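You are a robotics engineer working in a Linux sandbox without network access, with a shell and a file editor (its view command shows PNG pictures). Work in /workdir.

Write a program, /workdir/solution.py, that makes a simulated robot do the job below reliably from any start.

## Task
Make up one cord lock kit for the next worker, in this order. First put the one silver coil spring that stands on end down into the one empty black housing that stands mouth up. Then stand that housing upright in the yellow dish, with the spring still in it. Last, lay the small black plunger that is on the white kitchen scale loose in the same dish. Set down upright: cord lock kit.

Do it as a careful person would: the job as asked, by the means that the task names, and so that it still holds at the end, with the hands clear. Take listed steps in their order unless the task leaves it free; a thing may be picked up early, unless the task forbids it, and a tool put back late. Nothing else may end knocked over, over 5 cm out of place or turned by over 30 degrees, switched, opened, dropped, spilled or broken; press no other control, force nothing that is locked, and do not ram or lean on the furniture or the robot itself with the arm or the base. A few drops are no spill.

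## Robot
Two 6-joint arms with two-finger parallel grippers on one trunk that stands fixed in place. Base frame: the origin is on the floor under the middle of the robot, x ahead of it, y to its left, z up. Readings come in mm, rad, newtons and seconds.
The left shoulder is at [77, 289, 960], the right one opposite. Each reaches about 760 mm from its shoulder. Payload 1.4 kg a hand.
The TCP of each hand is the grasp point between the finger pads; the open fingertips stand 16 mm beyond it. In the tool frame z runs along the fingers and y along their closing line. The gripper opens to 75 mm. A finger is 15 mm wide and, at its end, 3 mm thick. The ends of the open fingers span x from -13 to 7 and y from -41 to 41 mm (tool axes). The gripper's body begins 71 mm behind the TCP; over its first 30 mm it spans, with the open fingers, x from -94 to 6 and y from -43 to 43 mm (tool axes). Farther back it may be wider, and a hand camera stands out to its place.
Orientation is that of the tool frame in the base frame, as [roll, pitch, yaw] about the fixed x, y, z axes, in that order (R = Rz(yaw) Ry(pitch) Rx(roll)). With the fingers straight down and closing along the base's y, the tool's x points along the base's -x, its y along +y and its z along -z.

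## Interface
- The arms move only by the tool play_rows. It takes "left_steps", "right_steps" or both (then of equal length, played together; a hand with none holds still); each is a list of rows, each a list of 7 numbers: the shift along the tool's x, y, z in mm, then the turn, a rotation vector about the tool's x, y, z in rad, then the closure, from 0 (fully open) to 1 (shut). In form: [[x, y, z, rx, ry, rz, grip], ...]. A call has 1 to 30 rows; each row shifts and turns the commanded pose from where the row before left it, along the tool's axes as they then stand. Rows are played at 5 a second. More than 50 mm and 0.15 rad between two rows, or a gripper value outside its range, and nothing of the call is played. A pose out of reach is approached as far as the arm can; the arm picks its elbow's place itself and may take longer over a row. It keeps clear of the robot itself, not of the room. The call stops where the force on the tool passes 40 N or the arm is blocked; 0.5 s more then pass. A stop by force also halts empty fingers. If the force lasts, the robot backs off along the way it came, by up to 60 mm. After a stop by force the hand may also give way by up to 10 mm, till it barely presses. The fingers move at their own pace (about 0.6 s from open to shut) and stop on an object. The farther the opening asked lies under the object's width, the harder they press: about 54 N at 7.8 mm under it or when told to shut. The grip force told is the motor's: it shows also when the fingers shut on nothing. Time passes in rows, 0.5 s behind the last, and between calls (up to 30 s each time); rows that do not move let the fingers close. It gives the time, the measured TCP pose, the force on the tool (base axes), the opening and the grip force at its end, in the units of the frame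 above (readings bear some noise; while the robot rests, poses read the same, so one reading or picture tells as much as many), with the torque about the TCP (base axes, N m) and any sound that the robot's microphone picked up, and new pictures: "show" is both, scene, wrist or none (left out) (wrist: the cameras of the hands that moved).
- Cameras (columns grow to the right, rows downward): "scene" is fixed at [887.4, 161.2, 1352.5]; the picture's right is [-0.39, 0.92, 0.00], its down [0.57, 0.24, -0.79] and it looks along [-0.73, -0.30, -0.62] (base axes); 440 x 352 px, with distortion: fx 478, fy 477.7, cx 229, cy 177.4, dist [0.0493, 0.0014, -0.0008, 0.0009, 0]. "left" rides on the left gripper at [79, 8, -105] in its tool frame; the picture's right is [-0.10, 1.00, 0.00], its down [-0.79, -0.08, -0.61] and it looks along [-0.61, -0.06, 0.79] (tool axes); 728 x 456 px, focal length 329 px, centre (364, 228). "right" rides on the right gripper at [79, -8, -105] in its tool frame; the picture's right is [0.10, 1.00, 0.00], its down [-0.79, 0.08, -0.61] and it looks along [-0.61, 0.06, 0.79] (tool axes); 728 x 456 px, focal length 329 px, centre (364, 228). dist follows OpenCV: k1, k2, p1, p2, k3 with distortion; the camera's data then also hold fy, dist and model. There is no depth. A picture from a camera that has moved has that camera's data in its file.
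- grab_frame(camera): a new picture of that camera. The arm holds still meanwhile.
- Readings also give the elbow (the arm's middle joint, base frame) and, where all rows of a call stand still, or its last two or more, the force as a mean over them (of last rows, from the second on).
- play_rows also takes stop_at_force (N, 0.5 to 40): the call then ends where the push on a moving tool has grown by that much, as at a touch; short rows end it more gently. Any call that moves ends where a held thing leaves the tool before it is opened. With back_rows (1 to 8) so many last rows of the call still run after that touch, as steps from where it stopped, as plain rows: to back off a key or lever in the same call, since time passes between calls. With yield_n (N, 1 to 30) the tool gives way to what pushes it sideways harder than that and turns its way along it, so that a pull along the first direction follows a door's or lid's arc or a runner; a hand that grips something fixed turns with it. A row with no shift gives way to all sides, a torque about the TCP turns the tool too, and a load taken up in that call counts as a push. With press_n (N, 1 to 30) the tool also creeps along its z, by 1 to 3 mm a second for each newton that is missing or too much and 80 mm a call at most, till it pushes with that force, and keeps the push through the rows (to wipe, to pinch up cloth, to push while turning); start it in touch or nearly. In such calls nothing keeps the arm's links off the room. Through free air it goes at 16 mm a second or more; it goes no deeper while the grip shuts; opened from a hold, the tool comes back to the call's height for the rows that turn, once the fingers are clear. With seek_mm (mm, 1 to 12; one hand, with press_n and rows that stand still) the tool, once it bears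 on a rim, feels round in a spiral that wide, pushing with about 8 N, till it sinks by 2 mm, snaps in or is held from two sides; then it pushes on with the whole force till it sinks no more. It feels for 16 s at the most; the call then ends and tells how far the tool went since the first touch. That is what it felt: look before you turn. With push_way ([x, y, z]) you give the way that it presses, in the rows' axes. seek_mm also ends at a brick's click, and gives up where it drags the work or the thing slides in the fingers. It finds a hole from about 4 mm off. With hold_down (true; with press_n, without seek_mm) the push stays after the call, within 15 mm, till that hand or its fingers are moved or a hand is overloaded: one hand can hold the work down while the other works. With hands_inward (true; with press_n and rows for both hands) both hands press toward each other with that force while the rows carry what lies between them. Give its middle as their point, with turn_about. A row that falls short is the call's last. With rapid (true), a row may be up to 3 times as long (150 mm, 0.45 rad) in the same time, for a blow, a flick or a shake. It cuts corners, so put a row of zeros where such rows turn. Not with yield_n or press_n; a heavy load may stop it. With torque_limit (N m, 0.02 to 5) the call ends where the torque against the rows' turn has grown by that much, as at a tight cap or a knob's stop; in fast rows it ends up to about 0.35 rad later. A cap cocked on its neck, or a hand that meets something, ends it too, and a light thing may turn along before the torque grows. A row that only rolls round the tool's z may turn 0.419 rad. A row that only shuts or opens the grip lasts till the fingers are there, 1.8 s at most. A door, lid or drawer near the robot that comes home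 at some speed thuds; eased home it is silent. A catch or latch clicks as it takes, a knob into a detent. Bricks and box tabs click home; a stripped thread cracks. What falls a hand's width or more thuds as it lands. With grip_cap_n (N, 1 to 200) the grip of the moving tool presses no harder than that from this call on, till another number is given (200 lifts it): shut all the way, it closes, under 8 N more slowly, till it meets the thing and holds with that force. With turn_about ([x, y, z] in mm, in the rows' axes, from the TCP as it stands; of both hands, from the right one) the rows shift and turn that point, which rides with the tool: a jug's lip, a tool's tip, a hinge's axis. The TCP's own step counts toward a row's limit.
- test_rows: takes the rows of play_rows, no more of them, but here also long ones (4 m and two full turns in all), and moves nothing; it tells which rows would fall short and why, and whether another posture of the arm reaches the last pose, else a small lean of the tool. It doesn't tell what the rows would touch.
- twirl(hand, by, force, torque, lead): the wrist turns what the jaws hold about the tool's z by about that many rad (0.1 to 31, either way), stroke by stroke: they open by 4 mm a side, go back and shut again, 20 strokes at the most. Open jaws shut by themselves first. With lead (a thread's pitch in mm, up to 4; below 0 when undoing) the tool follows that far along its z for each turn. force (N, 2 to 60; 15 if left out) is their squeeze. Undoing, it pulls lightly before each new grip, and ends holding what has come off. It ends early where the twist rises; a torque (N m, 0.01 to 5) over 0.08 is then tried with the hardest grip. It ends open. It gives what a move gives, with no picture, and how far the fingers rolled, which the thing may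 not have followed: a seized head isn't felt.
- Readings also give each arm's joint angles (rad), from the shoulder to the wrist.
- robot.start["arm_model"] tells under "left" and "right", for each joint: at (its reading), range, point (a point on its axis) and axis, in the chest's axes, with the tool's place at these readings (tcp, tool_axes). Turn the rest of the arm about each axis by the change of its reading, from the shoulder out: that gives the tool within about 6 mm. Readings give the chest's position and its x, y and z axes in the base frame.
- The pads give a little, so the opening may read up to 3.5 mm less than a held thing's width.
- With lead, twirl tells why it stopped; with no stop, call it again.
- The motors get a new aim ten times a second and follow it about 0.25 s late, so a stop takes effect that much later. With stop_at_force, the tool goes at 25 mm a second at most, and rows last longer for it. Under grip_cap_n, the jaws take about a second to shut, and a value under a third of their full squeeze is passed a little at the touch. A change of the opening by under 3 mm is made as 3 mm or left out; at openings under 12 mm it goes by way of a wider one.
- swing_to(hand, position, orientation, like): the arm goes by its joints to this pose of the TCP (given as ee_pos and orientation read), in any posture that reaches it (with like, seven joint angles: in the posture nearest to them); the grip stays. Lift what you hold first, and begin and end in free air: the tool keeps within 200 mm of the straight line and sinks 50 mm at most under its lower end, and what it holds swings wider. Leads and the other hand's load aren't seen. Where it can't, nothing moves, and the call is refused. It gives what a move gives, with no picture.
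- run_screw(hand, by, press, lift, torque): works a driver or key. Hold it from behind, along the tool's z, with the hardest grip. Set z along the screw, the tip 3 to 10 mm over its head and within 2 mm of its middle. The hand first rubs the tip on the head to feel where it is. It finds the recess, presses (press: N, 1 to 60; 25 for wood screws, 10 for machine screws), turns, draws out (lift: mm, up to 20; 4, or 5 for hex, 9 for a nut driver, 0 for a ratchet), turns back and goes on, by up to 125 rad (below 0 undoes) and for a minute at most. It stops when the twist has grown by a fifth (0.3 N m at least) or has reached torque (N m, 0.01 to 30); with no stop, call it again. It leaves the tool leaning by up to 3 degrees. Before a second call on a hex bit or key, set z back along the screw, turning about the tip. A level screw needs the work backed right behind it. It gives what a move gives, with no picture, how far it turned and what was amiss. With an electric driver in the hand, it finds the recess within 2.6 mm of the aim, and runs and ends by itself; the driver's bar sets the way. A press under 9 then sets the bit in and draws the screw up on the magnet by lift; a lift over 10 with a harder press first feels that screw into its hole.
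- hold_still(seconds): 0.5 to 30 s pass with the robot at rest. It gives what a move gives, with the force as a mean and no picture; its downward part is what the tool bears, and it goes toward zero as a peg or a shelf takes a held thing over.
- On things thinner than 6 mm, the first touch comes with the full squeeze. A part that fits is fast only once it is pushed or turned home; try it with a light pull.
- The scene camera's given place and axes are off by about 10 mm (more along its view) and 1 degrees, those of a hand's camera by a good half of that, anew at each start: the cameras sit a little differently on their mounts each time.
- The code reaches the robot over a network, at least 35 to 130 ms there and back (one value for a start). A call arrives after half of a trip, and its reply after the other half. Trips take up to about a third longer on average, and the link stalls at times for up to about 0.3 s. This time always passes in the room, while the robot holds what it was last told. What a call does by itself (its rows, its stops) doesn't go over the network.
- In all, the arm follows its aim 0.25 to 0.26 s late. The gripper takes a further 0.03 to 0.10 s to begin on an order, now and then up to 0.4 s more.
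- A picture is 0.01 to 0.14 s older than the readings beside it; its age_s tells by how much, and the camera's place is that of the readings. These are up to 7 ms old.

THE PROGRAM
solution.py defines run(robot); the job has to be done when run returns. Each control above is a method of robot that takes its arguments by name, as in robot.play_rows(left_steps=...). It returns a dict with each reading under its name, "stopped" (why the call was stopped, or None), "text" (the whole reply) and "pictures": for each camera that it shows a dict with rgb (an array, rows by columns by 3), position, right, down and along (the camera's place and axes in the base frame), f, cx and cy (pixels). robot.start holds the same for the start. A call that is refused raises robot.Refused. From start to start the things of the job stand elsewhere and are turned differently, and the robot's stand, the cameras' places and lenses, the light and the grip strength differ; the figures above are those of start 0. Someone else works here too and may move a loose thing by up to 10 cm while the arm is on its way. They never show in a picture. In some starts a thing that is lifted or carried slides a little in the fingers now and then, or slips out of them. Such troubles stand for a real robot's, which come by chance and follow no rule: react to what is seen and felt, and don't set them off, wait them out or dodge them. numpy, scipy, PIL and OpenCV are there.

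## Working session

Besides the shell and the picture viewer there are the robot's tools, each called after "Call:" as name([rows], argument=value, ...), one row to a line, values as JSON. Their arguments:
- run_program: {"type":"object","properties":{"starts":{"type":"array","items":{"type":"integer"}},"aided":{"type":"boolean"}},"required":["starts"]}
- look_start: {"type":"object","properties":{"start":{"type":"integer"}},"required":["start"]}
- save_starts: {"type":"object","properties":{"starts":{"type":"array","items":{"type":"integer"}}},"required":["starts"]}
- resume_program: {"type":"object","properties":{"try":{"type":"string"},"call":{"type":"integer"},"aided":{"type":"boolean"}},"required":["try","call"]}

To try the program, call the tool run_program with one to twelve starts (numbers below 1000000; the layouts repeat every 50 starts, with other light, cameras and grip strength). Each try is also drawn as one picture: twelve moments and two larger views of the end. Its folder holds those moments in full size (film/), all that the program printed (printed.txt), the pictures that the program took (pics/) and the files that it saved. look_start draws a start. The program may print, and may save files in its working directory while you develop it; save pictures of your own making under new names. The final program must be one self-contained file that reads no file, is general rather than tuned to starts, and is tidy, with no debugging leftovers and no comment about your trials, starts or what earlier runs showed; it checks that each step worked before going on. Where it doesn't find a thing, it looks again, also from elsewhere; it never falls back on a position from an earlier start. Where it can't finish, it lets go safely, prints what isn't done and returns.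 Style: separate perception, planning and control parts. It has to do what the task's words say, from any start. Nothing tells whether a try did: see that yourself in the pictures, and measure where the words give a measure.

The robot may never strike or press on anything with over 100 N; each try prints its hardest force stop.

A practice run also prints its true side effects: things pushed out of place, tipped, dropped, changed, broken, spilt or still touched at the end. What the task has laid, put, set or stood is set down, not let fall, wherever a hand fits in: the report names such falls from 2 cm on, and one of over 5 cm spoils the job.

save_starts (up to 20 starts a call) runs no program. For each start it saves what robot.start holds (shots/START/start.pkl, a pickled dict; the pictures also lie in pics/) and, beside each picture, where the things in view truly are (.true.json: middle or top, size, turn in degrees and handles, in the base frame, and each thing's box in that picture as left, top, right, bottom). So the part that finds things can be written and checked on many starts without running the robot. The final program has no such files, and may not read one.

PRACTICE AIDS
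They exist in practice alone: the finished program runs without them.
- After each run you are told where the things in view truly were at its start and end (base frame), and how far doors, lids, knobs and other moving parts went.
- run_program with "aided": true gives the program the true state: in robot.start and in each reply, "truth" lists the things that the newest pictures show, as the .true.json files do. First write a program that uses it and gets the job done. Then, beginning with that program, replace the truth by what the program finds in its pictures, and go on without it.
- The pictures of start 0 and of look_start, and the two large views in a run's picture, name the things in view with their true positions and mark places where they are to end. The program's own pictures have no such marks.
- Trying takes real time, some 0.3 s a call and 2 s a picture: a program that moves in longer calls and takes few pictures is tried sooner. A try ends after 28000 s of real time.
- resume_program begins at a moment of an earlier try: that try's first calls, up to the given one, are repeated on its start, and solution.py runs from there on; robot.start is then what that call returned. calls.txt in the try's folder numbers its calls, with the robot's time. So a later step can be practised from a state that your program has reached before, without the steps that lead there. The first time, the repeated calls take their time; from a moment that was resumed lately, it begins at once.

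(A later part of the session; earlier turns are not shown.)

```bash
cd /workdir && cat src/d_plan.py src/e_arm.py
```

```text
# ---------------------------------------------------------------- planning

class Trouble(Exception):
    """A step that could not be done."""


CAMERA = np.array([79.0, 0.0, -105.0])
CARRY_HEIGHT, OVER_ALL, PULL = 45.0, 215.0, 38.0
PITCHES = np.radians(np.arange(0, 46, 3))
SPRING_WAYS = [(swing, 18.0) for swing in np.radians([0, 25, -25, 50, -50, 75, -75, 100, -100])]
HOUSING_WAYS = [(0.0, 25.0)]
PLUNGER_WAYS = [(0.0, 23.0)], [(0.96, 31.0), (-0.96, 31.0), (np.pi / 2, 33.0)]


def box(x, y, z):
    return np.array(np.meshgrid(x, y, z)).reshape(3, -1).T


def hand_points(opening):
    """Points on the fingers, the gripper's body and the camera, in the tool frame."""
    depths = np.array([16, 11, 6, 1, -4, -12, -20, -32, -45, -68])
    thick = np.interp(-depths, [-16, 4, 45, 68], [3, 6.5, 27, 31])
    back = np.interp(-depths, [-16, 4, 68], [-5, -23, -70])
    one = np.vstack([np.c_[6 + (back - 6) * k, thick * j, depths] for k, j in ((0, 0), (0, 1), (0.5, 0.8), (1, 0), (1, 0.5))])
    return np.vstack([finger(one, -1, opening), finger(one, 1, opening),
                      box([6, -44, -94], [-43, 0, 43], [-71, -101]), CAMERA + box([-12, 12], [-22, 0, 22], [-14, 8])])


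def clearance(world, points, names):
    """How near the points come to these things, in mm."""
    nearest = 100.0
    for thing in (world.things[name] for name in names if name in world.things):
        x, y, z = ((points - world.place(thing)) @ turn(thing.pose[2] * UP)).T
        if thing.name == "dish":
            radius = np.hypot(x, y)
            inner = ((z - DISH_FLOOR) * 23 - (radius - 32) * 30) / np.hypot(23, 30)
            gap = np.where((radius < 55) & (z < DISH_RIM), inner,
                           np.hypot(np.maximum(np.abs(radius - 57.5) - 2.5, 0), np.maximum(z - DISH_RIM, 0)))
        else:
            half, top = {"scale": (np.array(SCALE_SIZE) / 2, SCALE_TOP), "spring": ((3, 3), SPRING_LENGTH),
                         "housing": ((9.5, 6), HOUSING_TOP), "plunger": ((10, 6), PLUNGER_HEIGHT)}[thing.name]
            gap = np.linalg.norm(np.maximum([np.abs(x) - half[0], np.abs(y) - half[1], z - top], 0), axis=0)
        nearest = min(nearest, gap.min())
    return nearest


class Grasp:
    """A hand's hold on a thing: a point of the tool lies at some height over the thing's foot."""

    def __init__(self, hand, name, yaw, pitch, opening):
        self.hand, self.name, self.yaw, self.pitch, self.opening = hand, name, yaw, pitch, opening
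        lean = np.sin(pitch)
        self.point, self.height = {
            "spring": (np.array([0.5, 0.0, 12.0]), 14.5),
            "housing": (np.array([0.0, 0.0, 9.0]), 16.0),
            "plunger": (np.array([0.5 + 4 * lean, 0.0, 13.5]), 0.6 + 2.5 * np.cos(pitch) + (5.5 - 4 * lean) * lean),
        }[name]

    def pose(self, foot, yaw=None):
        R = tool_axes(self.yaw if yaw is None else yaw, self.pitch)
        return foot + self.height * UP - R @ self.point, R

    def room(self, world, foot, yaw=None, names=None, opening=None):
        """The hand's clearance from the other things with the held one's foot at a place."""
        p, R = self.pose(foot, yaw)
        names = names or set(world.things) - {self.name, world.support(foot)[0]}
        return clearance(world, p + hand_points(opening or self.opening) @ R.T, names)

    def reaches(self, world, foot, yaw=None):
        p, R = self.pose(foot, yaw)
        lift = max(world.table + CARRY_HEIGHT + 5 - foot[2], 30)
        return all(world.kinematics[self.hand].posture(p + z * UP, R) is not None for z in (0.0, lift))


def facing(yaw, bearing):
    """The two headings along an axis, the one nearer to the bearing first."""
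    near = bearing + wrap(yaw - bearing, np.pi)
    return near, near - np.sign(near - bearing) * np.pi


def nearest_hands(world, *places):
    return sorted(HANDS, key=lambda hand: max(world.kinematics[hand].distance(p) for p in places))


def look_pose(world, hand, target, distance, swing=0.0, pitch=0.0, roll=0.0, lead=0.0, least_height=50.0):
    """A pose from which the camera sees target about that far beyond the fingertips.

    With lead (rad) the target shows that far clear of the fingers.
    """
    kinematics = world.kinematics[hand]
    camera = world.mounts[hand][0] + world.errors[hand][World.SHIFT]
    sight = turn([0, lead, 0]) @ unit(np.array([6.0, 0, TIP]) - camera)
    for more in np.radians(np.arange(0, 61, 4)):
        for farther in (0, 40, 80):
            for yaw in kinematics.bearing(target) + swing * np.array([1, 0.5]):
                R = tool_axes(yaw, pitch + more) @ turn([roll, 0, 0])
                p = target - R @ (camera + sight * (141 + distance + farther))
                low = (p + hand_points(75) @ R.T)[:, 2].min()
                if pitch + more < 0.8 and low > world.table + least_height and kinematics.posture(p, R) is not None:
                    return p, R
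    return None


def holds(world, hands, name, ways, least_room=3.0):
    """The holds on a thing that are in reach and clear of the others, the steepest first.

    Each way is a turn from the thing's own axis and the opening that it needs.
    """
    thing = world.things[name]
    foot = world.place(thing)
    for pitch in PITCHES:
        for hand in hands:
            bearing = world.kinematics[hand].bearing(foot)
            for swing, opening in ways:
                for yaw in [bearing + swing] if name == "spring" else facing(thing.pose[2] + swing, bearing):
                    grasp = Grasp(hand, name, yaw, pitch, opening)
                    if abs(yaw - bearing) < 1.9 and grasp.room(world, foot) > least_room and grasp.reaches(world, foot):
                        yield grasp


def off_line(world, hand):
    """By how much the housing's long side is turned from the line to that hand's shoulder."""
    housing = world.things["housing"]
    return wrap(housing.pose[2] - world.kinematics[hand].bearing(housing.pose), np.pi)


def plan_turn(world, hand):
    """A hold with which the housing can be turned on its spot into line with that hand's arm, and the heading."""
    foot = world.place(world.things["housing"])
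    for holder in sorted(HANDS, key=lambda other: other != hand):
        for grasp in holds(world, [holder], "housing", HOUSING_WAYS):
            yaw = facing(world.kinematics[hand].bearing(foot), world.kinematics[holder].bearing(foot))[0]
            if all(grasp.room(world, foot, y) > 2 and grasp.reaches(world, foot, y) for y in np.linspace(yaw, grasp.yaw, 4)):
                return grasp, yaw
    return None


def plan_spring(world, hand):
    """A hold on the spring that also reaches the housing's mouth."""
    mouth = world.place(world.things["housing"]) + HOUSING_TOP * UP
    for least_room in (6.0, 1.5):
        for grasp in holds(world, [hand], "spring", SPRING_WAYS, least_room):
            if grasp.reaches(world, mouth - 10 * UP, world.kinematics[hand].bearing(mouth)):
                return grasp
    return None


def dish_floor(world):
    return world.place(world.things["dish"]) + DISH_FLOOR * UP


def housing_spot(world, grasp):
    """Where in the dish the housing is stood, to one side, and the hand's heading there."""
    bearing = world.kinematics[grasp.hand].bearing(dish_floor(world))
    return dish_floor(world) + turn(bearing * UP) @ [-4 - 14 * np.sin(grasp.pitch), -14.0, 0], bearing


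def serves_dish(world, hand):
    grasp = Grasp(hand, "housing", 0.0, PITCHES[-1], 0.0)
    return grasp.reaches(world, *housing_spot(world, grasp))


def plan_housing(world, hands):
    """A hold on the housing with which it can be stood in the dish."""
    return next((grasp for grasp in holds(world, hands, "housing", HOUSING_WAYS)
                 if grasp.reaches(world, *housing_spot(world, grasp))), None)


def plunger_spot(world, grasp):
    """The place in the dish and the heading at which a held plunger is laid farthest from all, or None."""
    floor = dish_floor(world)
    bearing, options = world.kinematics[grasp.hand].bearing(floor), []
    if not grasp.reaches(world, floor - 22 * heading(bearing), bearing):
        return None
    opening = grasp.opening - 6
    for lift in (1.0, 8.0):
        for spot in floor + np.vstack([ring(radius, lift, count) for radius, count in ((22, 24), (18, 16), (14, 8))]):
            for yaw in bearing + np.radians([0, 20, -20]):
                room = min(grasp.room(world, spot, yaw, ["housing"], opening) - 3,
                           grasp.room(world, spot + 3 * UP, yaw, ["dish", "scale"], opening) + 2,
                           clearance(world, spot + ring(10.0, 3, 12), ["housing"]) - 3)
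                options.append((room - abs(yaw - bearing), spot, yaw))
        for room, spot, yaw in sorted(options, key=lambda option: -option[0]):
            if room > 2 and grasp.reaches(world, spot, yaw):
                return spot, yaw
    return None


def plan_plunger(world):
    """A hold on the plunger with which it can be laid in the dish: across its width where that can be."""
    hands = nearest_hands(world, dish_floor(world))
    return next((grasp for ways in PLUNGER_WAYS for grasp in holds(world, hands, "plunger", ways)
                 if plunger_spot(world, grasp)), None)


def plan_pull(world):
    """A hand, its pose astride the dish's near rim, and a short pull that brings the dish nearer."""
    dish = world.place(world.things["dish"])
    body = dish + np.vstack([SHAPES["dish"], ring(54.0, SCALE_TOP)])
    others, options = set(world.things) - {"dish"}, []
    for hand in HANDS:
        kinematics = world.kinematics[hand]
        bearing = kinematics.bearing(dish)
        toward_scale = np.sign(np.cross(heading(bearing), world.place(world.things["scale"]) - dish)[2])
        for pitch in PITCHES:
            R = tool_axes(bearing, pitch) @ turn([0, 0, -toward_scale * np.pi / 2])
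            p = dish + DISH_RIM * UP - (DISH_RADIUS - 2) * heading(bearing) - 6 * R[:, 2]
            if kinematics.posture(p, R) is None or clearance(world, p + hand_points(30) @ R.T, others) < 4:
                continue
            for way in bearing + np.radians(np.arange(120, 241, 15)):
                for length in (PULL, 0.75 * PULL, 0.5 * PULL):
                    if min(clearance(world, body + k * length * heading(way), others) for k in (0.5, 1)) > 5:
                        options.append((kinematics.distance(dish + length * heading(way)), hand, p, R, length * heading(way)))
            break
    return min(options, key=lambda option: option[0])[1:] if options else None


# ---------------------------------------------------------------- control: one arm

class Arm:
    """Moves a hand to true poses, making up for the calibrated errors and the joints' friction."""

    FRICTION = np.array([0.003, 0.012, 0.007, 0.005, 0.005, 0.005])
    FINEST = np.array([0.0015, 0.0008, 0.001, 0.002, 0.004, 0.004])
    SHAKE = np.outer(np.linspace(1.5, 0.3, 24) * np.cos(np.arange(24) * 2 * np.pi / 3),
                     [0.005, 0.016, -0.016, 0.013, 0.007, 0.007])
    ALL, IN_PLANE, LAST = np.array([[1, 1, 1, 1, 1, 1], [0, 1, 1, 1, 0, 0], [0, 0, 0, 0, 0, 1]], bool)

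    def __init__(self, robot, hand, world):
        self.robot, self.hand, self.world = robot, hand, world
        self.kinematics = world.kinematics[hand]
        self.bias, self.play, self.droop = np.zeros((3, 6))
        self.read(robot.start)
        self.start_afresh()
        self.closure, self.held = 0.0, None

    def start_afresh(self):
        """Take the arm to be commanded to where it is."""
        self.aim, self.way, self.settled = self.joints.copy(), np.zeros(6), np.zeros(6)
        self.command = self.kinematics.forward(self.aim)

    def read(self, reply):
        self.reply, self.opening = reply, reply[self.hand + "_width"]
        R = Rotation.from_euler("xyz", reply[self.hand + "_orientation"]).as_matrix()
        near = np.array(reply[self.hand + "_joint angles"])[Kinematics.JOINTS]
        p = np.array(reply[self.hand + "_ee_pos"], float)
        self.joints = self.kinematics.inverse(p, R, near, -0.1, -0.1)[0] + self.bias

    def error(self, joints):
        return self.world.joint_errors(self.hand, self.kinematics.gravity(joints)) + self.play

    def pose(self):
        return self.kinematics.forward(self.joints + self.error(self.joints))

    def foot(self):
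        """Where the held thing's foot is."""
        p, R = self.pose()
        return p + R @ self.held.foot

    def look(self):
        self.reply = {**self.reply, **self.robot.grab_frame(camera=self.hand)}
        view = self.world.view(self.hand, self.reply, self.play)
        self.bias = self.bias + 0.5 * (view.joints - self.joints)
        self.joints, self.play = view.joints, view.play
        return view

    def move(self, p, R, pace=35.0, settle=None, tolerance=5.0):
        """Go straight to a pose, by pace mm a row; with settle, precisely and by those joints alone."""
        start, axes = self.pose()
        spin = rotvec(axes.T @ R)
        count = int(np.ceil(max(np.linalg.norm(p - start) / pace, np.linalg.norm(spin) / 0.11, 1)))
        if np.linalg.norm(p - start) > 60:
            self.play = np.zeros(6)
        q, path = self.joints, []
        for share in np.arange(1, count + 1) / count:
            true, miss = self.kinematics.inverse(start + share * (p - start), axes @ turn(share * spin),
                                                 q + self.error(q), 0.08, 0.2)
            q = true - self.error(true)
            path.append(q)
        if miss > tolerance:
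            raise Trouble(f"the {self.hand} hand can't reach {np.round(p)}")
        if settle is None:
            self.follow(path)
        else:
            self.settle(path, settle)
        dbg("  mv", self.hand[0], len(path), settle is not None, "lag", (self.aim - self.joints) * 1e3, "miss", (self.pose()[0] - p) @ turn(self.kinematics.bearing(p) * UP))  #DBG

    def shift(self, by, pace=35.0, settle=None, tolerance=5.0):
        p, R = self.pose()
        self.move(p + by, R, pace, settle, tolerance)

    def carry(self, place, R, pace, settle=None):
        """Take the held thing's foot to a place."""
        self.move(place - R @ self.held.foot, R, pace, settle)

    def sidestep(self, by):
        """Move the fingertips along their closing line with the last joint alone, which is the finest."""
        lever = self.kinematics.jacobian(self.joints)[:3, 5] @ self.kinematics.forward(self.joints)[1][:, 1]
        self.settle([self.joints + self.LAST * by / lever], self.LAST)

    def follow(self, path):
        """Play a path of joint readings. Each joint's aim leads it by its friction."""
        before, way, last, aims = self.joints, self.way, self.joints, []
        short = np.abs(path[-1] - before).max() < 0.2
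        for q in path:
            moves = np.abs(q - last) > self.FINEST
            way, last = np.where(moves, np.sign(q - last), way), np.where(moves, q, last)
            aims.append(last + np.where(short & (way == self.way), self.aim - before, self.droop + way * self.FRICTION))
        self.send(aims)
        self.way = way

    def settle(self, path, joints):
        """Play a path with a dying tremor, which leaves the joints in the middle of their friction's dead band."""
        aims = np.vstack([path, path[-1] + self.SHAKE, path[-1]]) + self.droop
        self.send(np.where(joints, aims, self.aim))
        self.way, self.settled = np.where(joints, 0.0, self.way), self.settled + joints
        self.droop = self.droop + joints * (self.aim - self.joints - self.droop) / np.minimum(self.settled + 0.5, 5)

    def send(self, aims, **options):
        rows = []
        for aim in aims:
            shift, spin = self.step_to(aim)
            parts = 1 + int(max(np.linalg.norm(shift) / 46, np.linalg.norm(spin) / 0.14))
            rows += [self.row_to(q) for q in np.linspace(self.aim, aim, parts + 1)[1:]]
            self.aim = aim
        rows.append([0.0] * 6 + [self.closure])
        for first in range(0, len(rows), 30):
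            self.read(self.robot.play_rows(**{self.hand + "_steps": rows[first:first + 30]}, **options))
            if self.reply["stopped"] or "out of reach" in self.reply["text"]:
                self.start_afresh()
                raise Trouble(f"the {self.hand} arm was stopped: {self.reply['stopped'] or 'out of reach'}")
        if self.held and self.opening < 3:
            raise Trouble(f"the {self.held.name} is not in the hand")

    def step_to(self, q):
        (p, R), (to, axes) = self.command, self.kinematics.forward(q)
        return R.T @ (to - p), rotvec(R.T @ axes)

    def row_to(self, q):
        """The next row, in round figures that the robot follows exactly."""
        (p, R), (shift, spin) = self.command, self.step_to(q)
        shift, spin = np.round(shift, 1), np.radians(np.round(np.degrees(spin), 2))
        self.command = p + R @ shift, R @ turn(spin)
        return [*map(float, shift), *map(float, spin), self.closure]

    def spread(self, opening):
        """Set empty fingers to an opening with the next move."""
        if not self.held:
            self.closure = 1 - opening / 75

    def open(self, opening):
        self.held = None
        self.spread(opening)
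        self.send([self.aim])

    def grip(self, force):
        self.closure = 1.0
        self.send([self.aim] * 2, grip_cap_n=force)

    def rise(self, height):
        """Go straight up till the fingertips are that high over the table."""
        p, R = self.pose()
        missing = self.world.table + height - (p + TIP * R[:, 2])[2]
        if missing > 6:
            self.shift(missing * UP, 20, tolerance=np.inf)

    def travel(self, p, R, height=58.0):
        """Go to a pose, passing at least that high over the table."""
        self.rise(height)
        lack = self.world.table + height - (p + TIP * R[:, 2])[2]
        if lack > 6:
            self.move(p + lack * UP, R, tolerance=np.inf)
        self.move(p, R)

    def park(self):
        side = np.sign(self.kinematics.shoulder[1])
        self.travel(np.r_[self.kinematics.shoulder[:2] + [220, side * 90], self.world.table + 240], tool_axes(side * 0.3), 100)
```

```bash
cd /workdir && cat src/f_job.py dev_tail.py lg.sh
```

```text
# ---------------------------------------------------------------- control: looking

class Lookout:
    """Moves the hands' cameras about to calibrate them and to find things."""

    CALIBRATION_VIEWS = ((190, 0, 12, 0), (150, -45, 0, 0), (110, -45, 20, 10), (100, 0, 5, -12), (150, 45, 0, 0),
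                         (110, 40, 20, 0), (150, 0, 30, 12), (120, -20, 8, 0), (120, 20, 15, -8), (170, -30, 5, 8))
    SWEEP = ((380, 170), (560, 170), (520, -20), (380, 350))
    AROUND = np.array([(0, 0), (-70, 60), (-70, -60), (70, 0)])

    def __init__(self, robot):
        self.robot, self.world = robot, World(robot.start)
        self.arms = {hand: Arm(robot, hand, self.world) for hand in HANDS}
        self.first_views = [View(robot.start["pictures"]["scene"])] + [self.world.view(hand, robot.start) for hand in HANDS]
        self.active, self.calibrated, self.loaded = None, set(), False

    def place(self, name):
        return self.world.place(self.world.things[name])

    def activate(self, hand):
        """That arm, with the other one out of its way."""
        for other in HANDS:
            if other != hand and self.active in (None, other):
                self.arms[other].park()
        self.active = hand
        return self.arms[hand]

    def use(self, hand):
        if hand not in self.calibrated:
            self.calibrate(hand)
        return self.activate(hand)

    def overviews(self, hands, near=None):
        """Sets of wide views from high up: of the surroundings of a place, or else of the whole table."""
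        if near is None:
            yield self.first_views
        for hand in hands:
            side = 1 if hand == "left" else -1
            for x, y in np.array(self.SWEEP) * [1, side] if near is None else near[:2] + self.AROUND:
                pose = look_pose(self.world, hand, np.array([x, y, self.world.table]), 240, lead=0.3, least_height=OVER_ALL)
                if pose is not None:
                    self.activate(hand).travel(*pose, OVER_ALL)
                    yield [self.arms[hand].look()]
        if self.active and not self.arms[self.active].held:
            self.arms[self.active].park()
        yield [View(self.robot.grab_frame(camera="scene")["pictures"]["scene"])]

    def calibrate(self, hand):
        """Look at the scale from several poses, with the fingers standing out against it."""
        world = self.world
        if "scale" in world.things and self.calibrate_over_scale(self.activate(hand)):
            return
        for views in self.overviews(HANDS):
            for pose in (locate_scale(view, world.table) for view in views):
                if pose is not None:
                    world.expect("scale", pose, pose[2])
                    if self.calibrate_over_scale(self.activate(hand)):
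                        return
        raise Trouble("the scale was not found")

    def calibrate_over_scale(self, arm):
        world, good, fingers = self.world, 0, [0, 0]
        for k, (distance, *angles) in enumerate(self.CALIBRATION_VIEWS):
            pose = look_pose(world, arm.hand, self.place("scale") + SCALE_TOP * UP, distance, *np.radians(angles), -0.06)
            if pose is None:
                continue
            arm.spread((50, 34, 60)[k % 3])
            arm.travel(*pose, 100)
            view = arm.look()
            view.finger_edges = find_fingers(view, 12 if min(fingers) else 40)
            for edges in view.finger_edges:
                fingers[int(edges.points[0, 1] > 0)] += 1
            edges = find_scale(view, world.table, world.things["scale"].pose)
            if edges is not None:
                world.note(view, "scale", edges, 20 if good > 1 else 80)
                good += 1
            world.adjust(view, 4)
            dbg("cal", arm.hand, k, good, fingers, world.things["scale"].pose, world.table)  #DBG
            if good >= 7 and min(fingers) >= 3 or k >= 3 and not good:
                break
        if good >= 3 and min(fingers) >= 1:
            self.calibrated.add(arm.hand)
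        return arm.hand in self.calibrated

    def sight(self, arm, name, within=130.0):
        """Take a picture and find a thing within some mm of where it was; tells whether it was found."""
        world, view = self.world, arm.look()
        place = self.place(name)
        if name == "dish":
            edges = find_dish(view, world.table)
        elif name == "plunger":
            scale = world.support(place)[0] == "scale" and find_scale(view, world.table, world.things["scale"].pose)
            if scale:
                world.note(view, "scale", scale, 15)
            edges = find_plunger(view, place, within, world.dark_things())
        else:
            edges = find_upright(view, name, place, within)
        if edges is not None:
            dbg("see", name, edges.place - place, round(np.degrees(edges.yaw)), getattr(view, "dbg", 0), *(["glint", float(glint_in_mouth(view, edges.place, edges.yaw))] if name == "housing" else []))  #DBG
            world.note(view, name, edges, 15 if name == "dish" else 8)
        else: dbg("see", name, "NOT FOUND", getattr(view, "dbg", 0))  #DBG
        world.adjust(view)
        self.view = view
        return edges is not None

    def inspect(self, arm, name, within=130.0):
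        """Look at a thing from afar and then from near; tells whether it is there."""
        arm.spread(40)
        views = [(110, 0), (90, 0.4), (90, -0.4)] if name == "dish" else [(100, 0), (45, 0.7), (45, -0.7), (45, 0)]
        found, glints = 0, []
        for k, (distance, swing) in enumerate(views):
            if k == 0 and self.world.things[name].seen and name != "dish":
                distance = 60
            pose = look_pose(self.world, arm.hand, self.place(name) + 20 * UP, distance, swing, lead=0.15)
            if pose is None:
                continue
            arm.travel(*pose)
            if self.sight(arm, name, within):
                found += 1
                if name == "housing":
                    glints.append(glint_in_mouth(self.view, self.place(name), self.world.things[name].pose[2]))
            if found >= 2 and self.world.things[name].seen >= (2 if name == "dish" else 3) or k == 1 and not found:
                break
        if glints:
            self.loaded = max(glints) > 1.5
        return found >= 2

    def leads(self, name, views):
        """Places where these views may show a thing, likeliest first."""
        table = self.world.table
        if name == "dish":
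            return [edges.place for edges in (find_dish(view, table) for view in views) if edges is not None]
        found = [spot for view in views for spot in spots(view, table, name == "spring")]
        return [place for _, place in sorted(found, key=lambda spot: -spot[0])
                if place[0] > 200 and self.world.support(place)[0] != "scale"]

    def locate(self, name, hand=None):
        """Find a thing from near: where it was last, else by following the leads in wider views."""
        world, tried = self.world, []
        last = self.place(name) if name in world.things else None
        if last is not None and self.inspect(self.use(hand or self.hand_for(last)), name):
            return
        for views in self.overviews([hand] if hand else HANDS if last is None else [self.active], last):
            for place in self.leads(name, views)[:4]:
                chosen = hand or self.hand_for(place)
                if (world.kinematics[chosen].distance(place) > (800 if name == "dish" else 660)
                        or any(np.linalg.norm(place - p) < 25 for p in tried)
                        or last is not None and np.linalg.norm(place - last) > 200):
                    continue
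                tried.append(place)
                arm = self.use(chosen)
                world.expect(name, place)
                if self.inspect(arm, name, 70):
                    return
        world.things.pop(name, None)
        raise Trouble(f"the {name} was not found")

    def hand_for(self, place):
        if self.active and self.world.kinematics[self.active].distance(place) < 600:
            return self.active
        return nearest_hands(self.world, place)[0]


# ---------------------------------------------------------------- control: the job

class Held:
    """A thing between the fingers: its foot's place and its axes in the tool frame."""

    def __init__(self, name, foot, axes):
        self.name, self.foot, self.axes = name, foot, axes


class Job(Lookout):
    GRIP_FORCE = {"spring": 9, "housing": 14, "plunger": 12}
    LEAST_WIDTH = {"spring": 3.5, "housing": 7.5, "plunger": 6.0}

    def take(self, grasp):
        """Close in on a thing from above, looking as the hand comes down, and grip it."""
        world, name, arm = self.world, grasp.name, self.use(grasp.hand)
        thing, unseen = world.things[name], 0
        arm.spread(grasp.opening)
        p, R = grasp.pose(self.place(name))
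        arm.travel(p + 40 * UP, R)
        for height in (22, 9, 0, None, None, None):
            unseen = 0 if self.sight(arm, name) else unseen + 1
            if world.things[name] is not thing or unseen > 1 and height is not None:
                raise Trouble(f"the {name} is no longer where it was")
            p, R = grasp.pose(self.place(name))
            p = p + (2.0 * UP if name == "plunger" else 0)
            miss = p - arm.pose()[0]
            if height is None: dbg("take", name, "miss", miss @ turn(grasp.yaw * UP))  #DBG
            if height is None and (np.abs(miss @ turn(grasp.yaw * UP)) < [1.5, 0.8, 1.5]).all():
                break
            arm.move(p + (height or 0) * UP, R, 4, arm.ALL)
        if name == "plunger":
            arm.shift((miss[2] - 2.5) * UP, 1, arm.IN_PLANE)
            self.sight(arm, name)
            dbg("take", name, "miss", grasp.pose(self.place(name))[0] - arm.pose()[0])  #DBG
        p, R = arm.pose()
        held = Held(name, R.T @ (self.place(name) - p) * [1, 0, 1], R.T @ turn(thing.pose[2] * UP))
        arm.grip(self.GRIP_FORCE[name])
        dbg("gripped", name, arm.opening, arm.reply[arm.hand + "_finger_force"], held.foot)  #DBG
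        if arm.opening < self.LEAST_WIDTH[name]:
            arm.open(grasp.opening)
            raise Trouble(f"the grip missed the {name}")
        arm.held = held
        del world.things[name]
        return arm

    def lift(self, arm):
        arm.shift((self.world.table + CARRY_HEIGHT - arm.foot()[2]) * UP, 10)
        arm.look(); tru(arm)  #DBG

    def set_down(self, arm, place, R, opening, feel=True):
        """Lower the held thing to a place and on till it bears, let go and draw the hand up."""
        arm.carry(place + 8 * UP, R, 6, arm.ALL)
        arm.carry(place, R, 4)
        for depth in (3, 6, 9) if feel else ():
            dbg("set", arm.foot() - place)  #DBG
            if (arm.foot() - place)[2] > 6.5 - depth:
                break
            arm.shift(-3 * UP)
        held, foot, axes = arm.held, arm.foot(), arm.pose()[1] @ arm.held.axes
        dbg("set", foot - place); arm.look(); tru(arm)  #DBG
        arm.open(opening)
        arm.look(); tru(arm)  #DBG
        self.world.expect(held.name, foot, np.arctan2(axes[1, 0], axes[0, 0]))
        arm.shift(30 * UP, 8)

    def line_up_housing(self, hand):
        """Turn the housing on its spot till its long side points along that hand's arm."""
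        plan = plan_turn(self.world, hand)
        if plan is None:
            raise Trouble("the housing is out of reach")
        grasp, yaw = plan
        dbg("TURN", grasp.hand, np.degrees([grasp.pitch, yaw - grasp.yaw]))  #DBG
        if grasp.hand != self.active:
            self.locate("housing", grasp.hand)
        arm = self.take(grasp)
        place, R = np.r_[arm.foot()[:2], self.world.table], tool_axes(yaw, grasp.pitch)
        arm.shift(9 * UP, 5)
        arm.carry(place + 9 * UP, R, 8)
        self.set_down(arm, place, R, 22)
        self.locate("housing", hand)

    def spring_into_housing(self):
        world = self.world
        self.locate("spring")
        hand = nearest_hands(world, self.place("spring"), self.place("housing"))[0]
        if hand != self.active:
            self.locate("spring", hand)
            self.locate("housing", hand)
        if abs(off_line(world, hand)) > 0.2:
            self.line_up_housing(hand)
        grasp = plan_spring(world, hand)
        if grasp is None:
            raise Trouble("the spring is out of reach")
        dbg("SPRING", grasp.hand, np.degrees([grasp.pitch, off_line(world, hand)]))  #DBG
        arm = self.take(grasp)
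        self.lift(arm)
        housing = None
        for _ in range(3):
            housing, mouth = world.things["housing"], self.place("housing") + HOUSING_TOP * UP
            R = tool_axes(facing(housing.pose[2], arm.kinematics.bearing(mouth))[0], grasp.pitch)
            arm.carry(np.r_[mouth[:2], world.table + CARRY_HEIGHT], R, 22)
            if not self.sight(arm, "housing"):
                self.locate("housing", hand)
            if world.things["housing"] is housing:
                break
        self.insert(arm, R)

    def insert(self, arm, R):
        """Lower the held spring into the mouth and let go of it there."""
        for _ in range(4):
            for hover in (12, 6, 6, 6, 6):
                arm.carry(self.place("housing") + (HOUSING_TOP + hover) * UP, R, 4, arm.ALL)
                along, across, height = self.aim_spring(arm)
                if height < 9 and abs(along) < 2.0 and abs(across) < 1.2:
                    break
            for _ in range(3):
                if abs(across) > 0.2:
                    arm.sidestep(across)
                    along, across, height = self.aim_spring(arm)
            for stage, depth in enumerate((3.5, 8.5, 9.0, 9.0, 9.0)):
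                outward = heading(arm.kinematics.bearing(arm.foot()))
                arm.shift(-along * outward - (height + depth) * UP, 2.0, arm.IN_PLANE)
                along, across, height = self.aim_spring(arm)
                if height < -7 and abs(along) < 1.5:
                    arm.open(15)
                    arm.look(); tru(arm)  #DBG
                    arm.shift(30 * UP, 8)
                    return
                if stage and height > -4:
                    break
            arm.shift((12 - height) * UP, 3)
        raise Trouble("the spring did not go into the housing")

    def aim_spring(self, arm):
        """The mouth's offset from under the spring, along and across, and the spring's height over it."""
        world, view = self.world, arm.look()
        slide = spring_slide(view, arm.held.foot, arm.held.axes)
        dbg("  slide", slide)  #DBG
        mask = np.zeros(view.grey.shape, np.uint8)
        fill_hull(mask, view.tool_camera.project(arm.held.foot + SHAPES["spring"] @ arm.held.axes.T))
        clear = view.clear * (1 - cv2.dilate(mask, disc(3)))
        edges = trace_mouth(view, self.place("housing"), world.things["housing"].pose[2], clear)
        dbg("  mouth", None if edges is None else (edges.place - self.place("housing"), len(edges.points)))  #DBG
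        if edges is not None:
            world.note(view, "housing", edges, 8)
        world.adjust(view)
        R = arm.pose()[1]
        miss = self.place("housing") + HOUSING_TOP * UP - arm.foot()
        dbg("aim", np.array([miss @ unit(R[:, 0] * [1, 1, 0]), miss @ unit(R[:, 1] * [1, 1, 0]), -miss[2]])); tru(arm)  #DBG
        return miss @ unit(R[:, 0] * [1, 1, 0]), miss @ unit(R[:, 1] * [1, 1, 0]), -miss[2]

    def draw_dish_nearer(self):
        plan = plan_pull(self.world)
        if plan is None or self.pulled:
            raise Trouble("the dish is out of reach")
        hand, p, R, pull = plan
        dbg("PULL", hand, pull)  #DBG
        arm, self.pulled = self.use(hand), True
        arm.spread(26)
        arm.travel(p - 35 * R[:, 2], R)
        arm.move(p, R, 8)
        arm.look(); tru(arm)  #DBG
        arm.open(9)
        arm.look(); tru(arm)  #DBG
        arm.shift(pull, 5)
        arm.look(); tru(arm)  #DBG
        arm.open(26)
        arm.shift(-30 * R[:, 2], 8)
        self.world.expect("dish", self.place("dish") + pull)
        self.locate("dish", hand)
        tru(arm)  #DBG

    def over_dish(self, arm, grasp, spot_for):
        """Carry the held thing to over its spot in the dish; gives that spot and the hand's axes."""
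        for _ in range(3):
            dish, found = self.world.things["dish"], spot_for(self.world, grasp)
            if found is None:
                break
            spot, R = found[0], tool_axes(found[1], grasp.pitch)
            arm.carry(np.r_[spot[:2], self.world.table + CARRY_HEIGHT], R, 22)
            tru(arm)  #DBG
            before = self.place("dish")
            if not self.sight(arm, "dish"):
                self.locate("dish", arm.hand)
            elif self.world.things["dish"] is dish:
                return spot + self.place("dish") - before, R
        raise Trouble("no spot in the dish is in reach")

    def housing_into_dish(self):
        world = self.world
        self.locate("dish")
        if not any(serves_dish(world, hand) for hand in HANDS):
            self.draw_dish_nearer()
        hands = nearest_hands(world, self.place("dish"))
        grasp = plan_housing(world, hands)
        if grasp is None:
            return self.line_up_housing(hands[0])
        dbg("HOUSING", grasp.hand, np.degrees([grasp.pitch, off_line(world, grasp.hand)]))  #DBG
        if grasp.hand != self.active:
            self.locate("dish", grasp.hand)
        self.locate("housing", grasp.hand)
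        arm = self.take(grasp)
        self.lift(arm)
        self.set_down(arm, *self.over_dish(arm, grasp, housing_spot), 21)

    def plunger_into_dish(self):
        grasp = plan_plunger(self.world)
        if grasp is None:
            raise Trouble("no hand reaches both the plunger and the dish")
        dbg("PLUNGER", grasp.hand, np.degrees(grasp.pitch), grasp.opening)  #DBG
        if grasp.hand != self.active:
            self.locate("plunger", grasp.hand)
        arm = self.take(grasp)
        self.lift(arm)
        self.set_down(arm, *self.over_dish(arm, grasp, plunger_spot), arm.opening + 7, False)

    def in_dish(self, name):
        return self.world.support(self.place(name))[0] == "dish"

    def next_step(self):
        """Look at how the work stands; gives the step to do, or None if all is done."""
        self.locate("housing")
        if not self.loaded:
            return self.spring_into_housing
        if not self.in_dish("housing"):
            return self.housing_into_dish
        if "plunger" not in self.world.things:
            self.world.expect("plunger", self.place("scale"))
        self.locate("plunger")
        return None if self.in_dish("plunger") else self.plunger_into_dish

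    def work(self):
        self.pulled = False
        for _ in range(5):
            try:
                step = self.next_step()
                if step is None:
                    return
                step()
            except Trouble as trouble:
                dbg("TROUBLE", trouble); print(len(_REC), trouble)  #DBG
                arm = self.arms[self.active]
                arm.look(); tru(arm)  #DBG
                if arm.held or "not found" in str(trouble):
                    return
        print("Not done")


def run(robot):
    job = Job(robot)
    job.work()
    job.arms[job.active].park()


import pickle, traceback
np.set_printoptions(suppress=True, linewidth=250, precision=1, floatmode="fixed", legacy="1.25")
_LINES, _REC = [], []
def dbg(*a):
    _LINES.append("[%d] " % len(_REC) + " ".join("%.2f" % x if isinstance(x, float) else str(x) for x in a))
def tru(arm):
    T = {t["name"]: t for t in arm.reply.get("truth", [])}
    out = []
    for n, k in (("yellow dish", "D"), ("coil spring", "S"), ("cord lock housing with spring", "H"), ("cord lock plunger", "P")):
        if n in T: out.append("%s%s y%s t%s" % (k, np.array(T[n].get("centre", T[n].get("top"))), T[n].get("yaw"), T[n].get("tilt")))
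    if out: dbg("    truth", *out)
class _Rec:
    def __init__(s, robot):
        s.robot, s.start, s.Refused = robot, robot.start, robot.Refused
    def __getattr__(s, name):
        def call(**kw):
            r = getattr(s.robot, name)(**kw)
            c = dict(r); c["pictures"] = {k: dict(p, rgb=cv2.imencode(".png", p["rgb"])[1]) for k, p in (r.get("pictures") or {}).items()}
            _REC.append((name, kw, c))
            return r
        return call
_main = run
def run(robot):
    try:
        _main(_Rec(robot))
    except Exception:
        print(traceback.format_exc()[-900:])
    open("dbg.txt", "w").write("\n".join(_LINES) + "\n")
    pickle.dump((robot.start, _REC), open("rec.pkl", "wb"))
#!/bin/bash
# lg.sh run from to [pattern-to-drop]
awk -v a=$2 -v b=$3 '{n=substr($1,2,length($1)-2)+0; if(n>=a&&n<=b)print}' runs/$1/dbg.txt | grep -vE "${4:-  mv |cal }" | sed -E 's/ +/ /g; s/\.0([] ])/\1/g; s/ D\[[^]]*\] y[^ ]* t[^ ]*//; s/ P\[[^]]*\] y90 t90//' | cut -c1-170
```

```bash
cd /workdir && ./lg.sh 015_start11 15 70 | head -50; cat vw.py; cat lib.py; cat replay.py
```

```text
[22] see housing [-14.5 -24.2 0] 90 1.52 glint 0.60
[24] see housing [-1 0 0] 90 1.32 glint 1.78
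[26] see housing [-1 1.2 0] 90 1.83 glint 0.17
[28] see dish [-11 -13.3 6.2] 0 0
[30] see dish [-5.6 -0.5 5.8] 0 0
[30] HOUSING left [ 30 -57.9]
[32] see housing [-0.1 -1.1 0] 92 1.48 glint 0.70
[34] see housing [1.2 1.5 0] 90 1.37 glint 1.43
[37] see housing [-2.1 1.8 0] 90 1.87 glint 0.13
[40] see housing [-1 -3.3 -0] 90 2.21 glint 0.09
[42] see housing [ 0 -0.3 -0] 90 2.38 glint 0.16
[44] see housing [ 0.3 -0.2 -0] 90 2.24 glint 0.12
[44] take housing miss [-0.1 0.6 1]
[45] gripped housing 11.80 8.80 [ 7.5 0 21.9]
[47] truth S[344 -36 758] y19 t0 H[508 30 804] y90 t0
[48] truth S[344 -36 758] y19 t0 H[591 19 811] y153 t1
[49] see dish [-3.5 -0.9 1.7] 0 0
[52] set [-1.1 0.8 0.7]
[53] set [0.2 0.4 0.1]
[54] set [ 1.7 -0.8 -0.7]
[54] set [ 1.7 -0.8 -0.7]
[55] truth S[344 -36 758] y19 t0 H[590 18 769] y153 t1
[57] truth S[344 -36 758] y19 t0 H[590 18 769] y153 t0
[61] see housing [0.2 1.4 0] 153 1.64 glint 0.39
[63] see housing [-0.8 -1.8 0] 153 1.59 glint 0.45
[65] see housing [-0.8 2.2 0] 154 1.86 glint 0.37
[67] see spring [-18.7 -13.9 0] 0 0.11
[69] see spring [1.9 1.3 0] 0 0.19
# usage: vw.py run calls... : crops around the fingertips
import sys
from replay import *
run=sys.argv[1]; calls=[int(a) for a in sys.argv[2:] if a.isdigit()]
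opt=dict(a.split('=') for a in sys.argv[2:] if '=' in a)
w=int(opt.get('w',50));k=int(opt.get('k',3));n=int(opt.get('n',4));gam=float(opt.get('g',.6))
ims=[]
for i,h,r in views(run):
    if i in calls or (i+1 in calls and 0):
        p=r['pictures'][h]; rgb=p['rgb']
        cx,cy=int(opt.get('x',364)),int(opt.get('y',205))
        a=cv2.copyMakeBorder(rgb,400,400,400,400,0)[cy-w+400:cy+w+400,cx-w+400:cx+w+400]
        im=cv2.resize((255*(a[:,:,::-1]/255.)**gam).astype(np.uint8),None,fx=k,fy=k,interpolation=cv2.INTER_CUBIC)
        cv2.putText(im,str(i),(2,14),0,.5,(0,255,255),1); ims.append(im)
while len(ims)%n: ims.append(0*ims[0])
cv2.imwrite('m.png',np.vstack([np.hstack(ims[i:i+n]) for i in range(0,len(ims),n)]))
import pickle,json,glob,sys,time
for _f in ('a_geom','b_see','b2_things','c_world','d_plan'): exec(compile(open(f'/workdir/src/{_f}.py').read(),_f,'exec'),globals())
np.set_printoptions(suppress=True,linewidth=220,precision=2)
def loadlog(p):
    L=pickle.load(open(p+'/log.pkl','rb'));return L,{t['name']:t for t in L[0][2].get('truth',[])}
def truth(s):
    T={}
    for f in sorted(glob.glob(f'shots/{s}/pics/*.true.json')):
        J=json.load(open(f)); J=J if isinstance(J,list) else J.get('things',J)
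        for t in J: T.setdefault(t['name'],t)
    return T
def shot(s): return pickle.load(open(f'shots/{s}/start.pkl','rb'))
def ctr(t): return np.array(t.get('centre',t.get('top')),float)
class Plot:
    def __init__(s,xl,yl,title='',w=400,h=260,gx=None,gy=None):
        s.xl,s.yl,s.w,s.h=xl,yl,w,h;s.im=np.full((h,w,3),255,np.uint8)
        for g,l,ax in((gx,xl,0),(gy,yl,1)):
            if g:
                for t in np.arange(np.ceil(l[0]/g)*g,l[1],g):
                    a,b=(s.px(t,yl[0]),s.px(t,yl[1])) if ax==0 else (s.px(xl[0],t),s.px(xl[1],t))
                    cv2.line(s.im,a,b,(0,0,0) if abs(t)<1e-9 else (220,220,220),1);cv2.putText(s.im,'%g'%round(t,3),(a[0]+2,a[1]-2),0,.35,(90,90,90),1)
        cv2.putText(s.im,title,(30,14),0,.5,(0,0,0),1);cv2.rectangle(s.im,(0,0),(w-1,h-1),(0,0,0))
    def px(s,x,y): return int((x-s.xl[0])/(s.xl[1]-s.xl[0])*s.w),int((s.yl[1]-y)/(s.yl[1]-s.yl[0])*s.h)
    def dots(s,x,y,c=(255,0,0)):
        for a,b in zip(x,y): cv2.circle(s.im,s.px(a,b),1,c,-1)
def sheet(ims,n,out='m.png'):
    ims=[getattr(i,'im',i) for i in ims]
    while len(ims)%n: ims.append(0*ims[0])
    cv2.imwrite(out,np.vstack([np.hstack(ims[i:i+n]) for i in range(0,len(ims),n)]))
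def zoom(v,u,w=36,k=3,gam=.6,marks=(),text=''):
    x0,y0=int(u[0])-w,int(u[1])-w
    a=cv2.copyMakeBorder(v.rgb,300,300,300,300,0)[max(y0+300,0):,max(x0+300,0):][:2*w,:2*w]
    if a.shape[:2]!=(2*w,2*w): a=np.zeros((2*w,2*w,3))
    im=cv2.resize((255*(a[:,:,::-1]/255.)**gam).astype(np.uint8),None,fx=k,fy=k,interpolation=cv2.INTER_CUBIC)
    for uv,c in marks:
        for p in np.atleast_2d(uv): cv2.circle(im,tuple(np.round((p-[x0,y0])*k*8-4).astype(int)),6,c,-1,shift=3)
    cv2.putText(im,text,(2,12),0,.45,(0,255,255),1)
    return im
import pickle,sys,cv2,numpy as np,subprocess
def load(run):
    S,R=pickle.load(open(run+'/rec.pkl','rb'))
    return S,R
def unpack(c):
    c=dict(c);c['pictures']={k:dict(p,rgb=cv2.imdecode(p['rgb'],1)) for k,p in c['pictures'].items()};return c
class End(BaseException): pass
class Fake:
    Refused=ValueError
    def __init__(s,run,stop=None): s.start,s.R=load(run);s.i=0;s.stop=stop
    def __getattr__(s,name):
        def call(**kw):
            if s.i>=len(s.R) or s.R[s.i][0]!=name or (s.stop and s.i>=s.stop): raise End()
            s.i+=1;return unpack(s.R[s.i-1][2])
        return call
def replay(run,stop=None,src='/workdir/solution.py'):
    """returns (globals, job) after playing the recorded replies"""
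    G={};exec(compile(open(src).read(),'solution.py','exec'),G)
    jobs=[];J=G['Job'];init=J.__init__
    def ini(s,*a): jobs.append(s);init(s,*a)
    J.__init__=ini
    try: G['_main'](G['_Rec'](Fake(run,stop)))
    except End: pass
    return G,jobs[0]
def views(run):
    """(call number, hand, merged reply) of each picture"""
    S,R=load(run);last=S
    for i,(n,kw,c) in enumerate(R):
        if n=='grab_frame': yield i+1,kw['camera'],{**last,**unpack(c)}
        else: last=c
```

```bash
cd /workdir && rm -f m.png; python vw.py runs/015_start11 22 24 26 32 34 37 61 63 w=60 k=3 y=160
```

```text
(no output)
```

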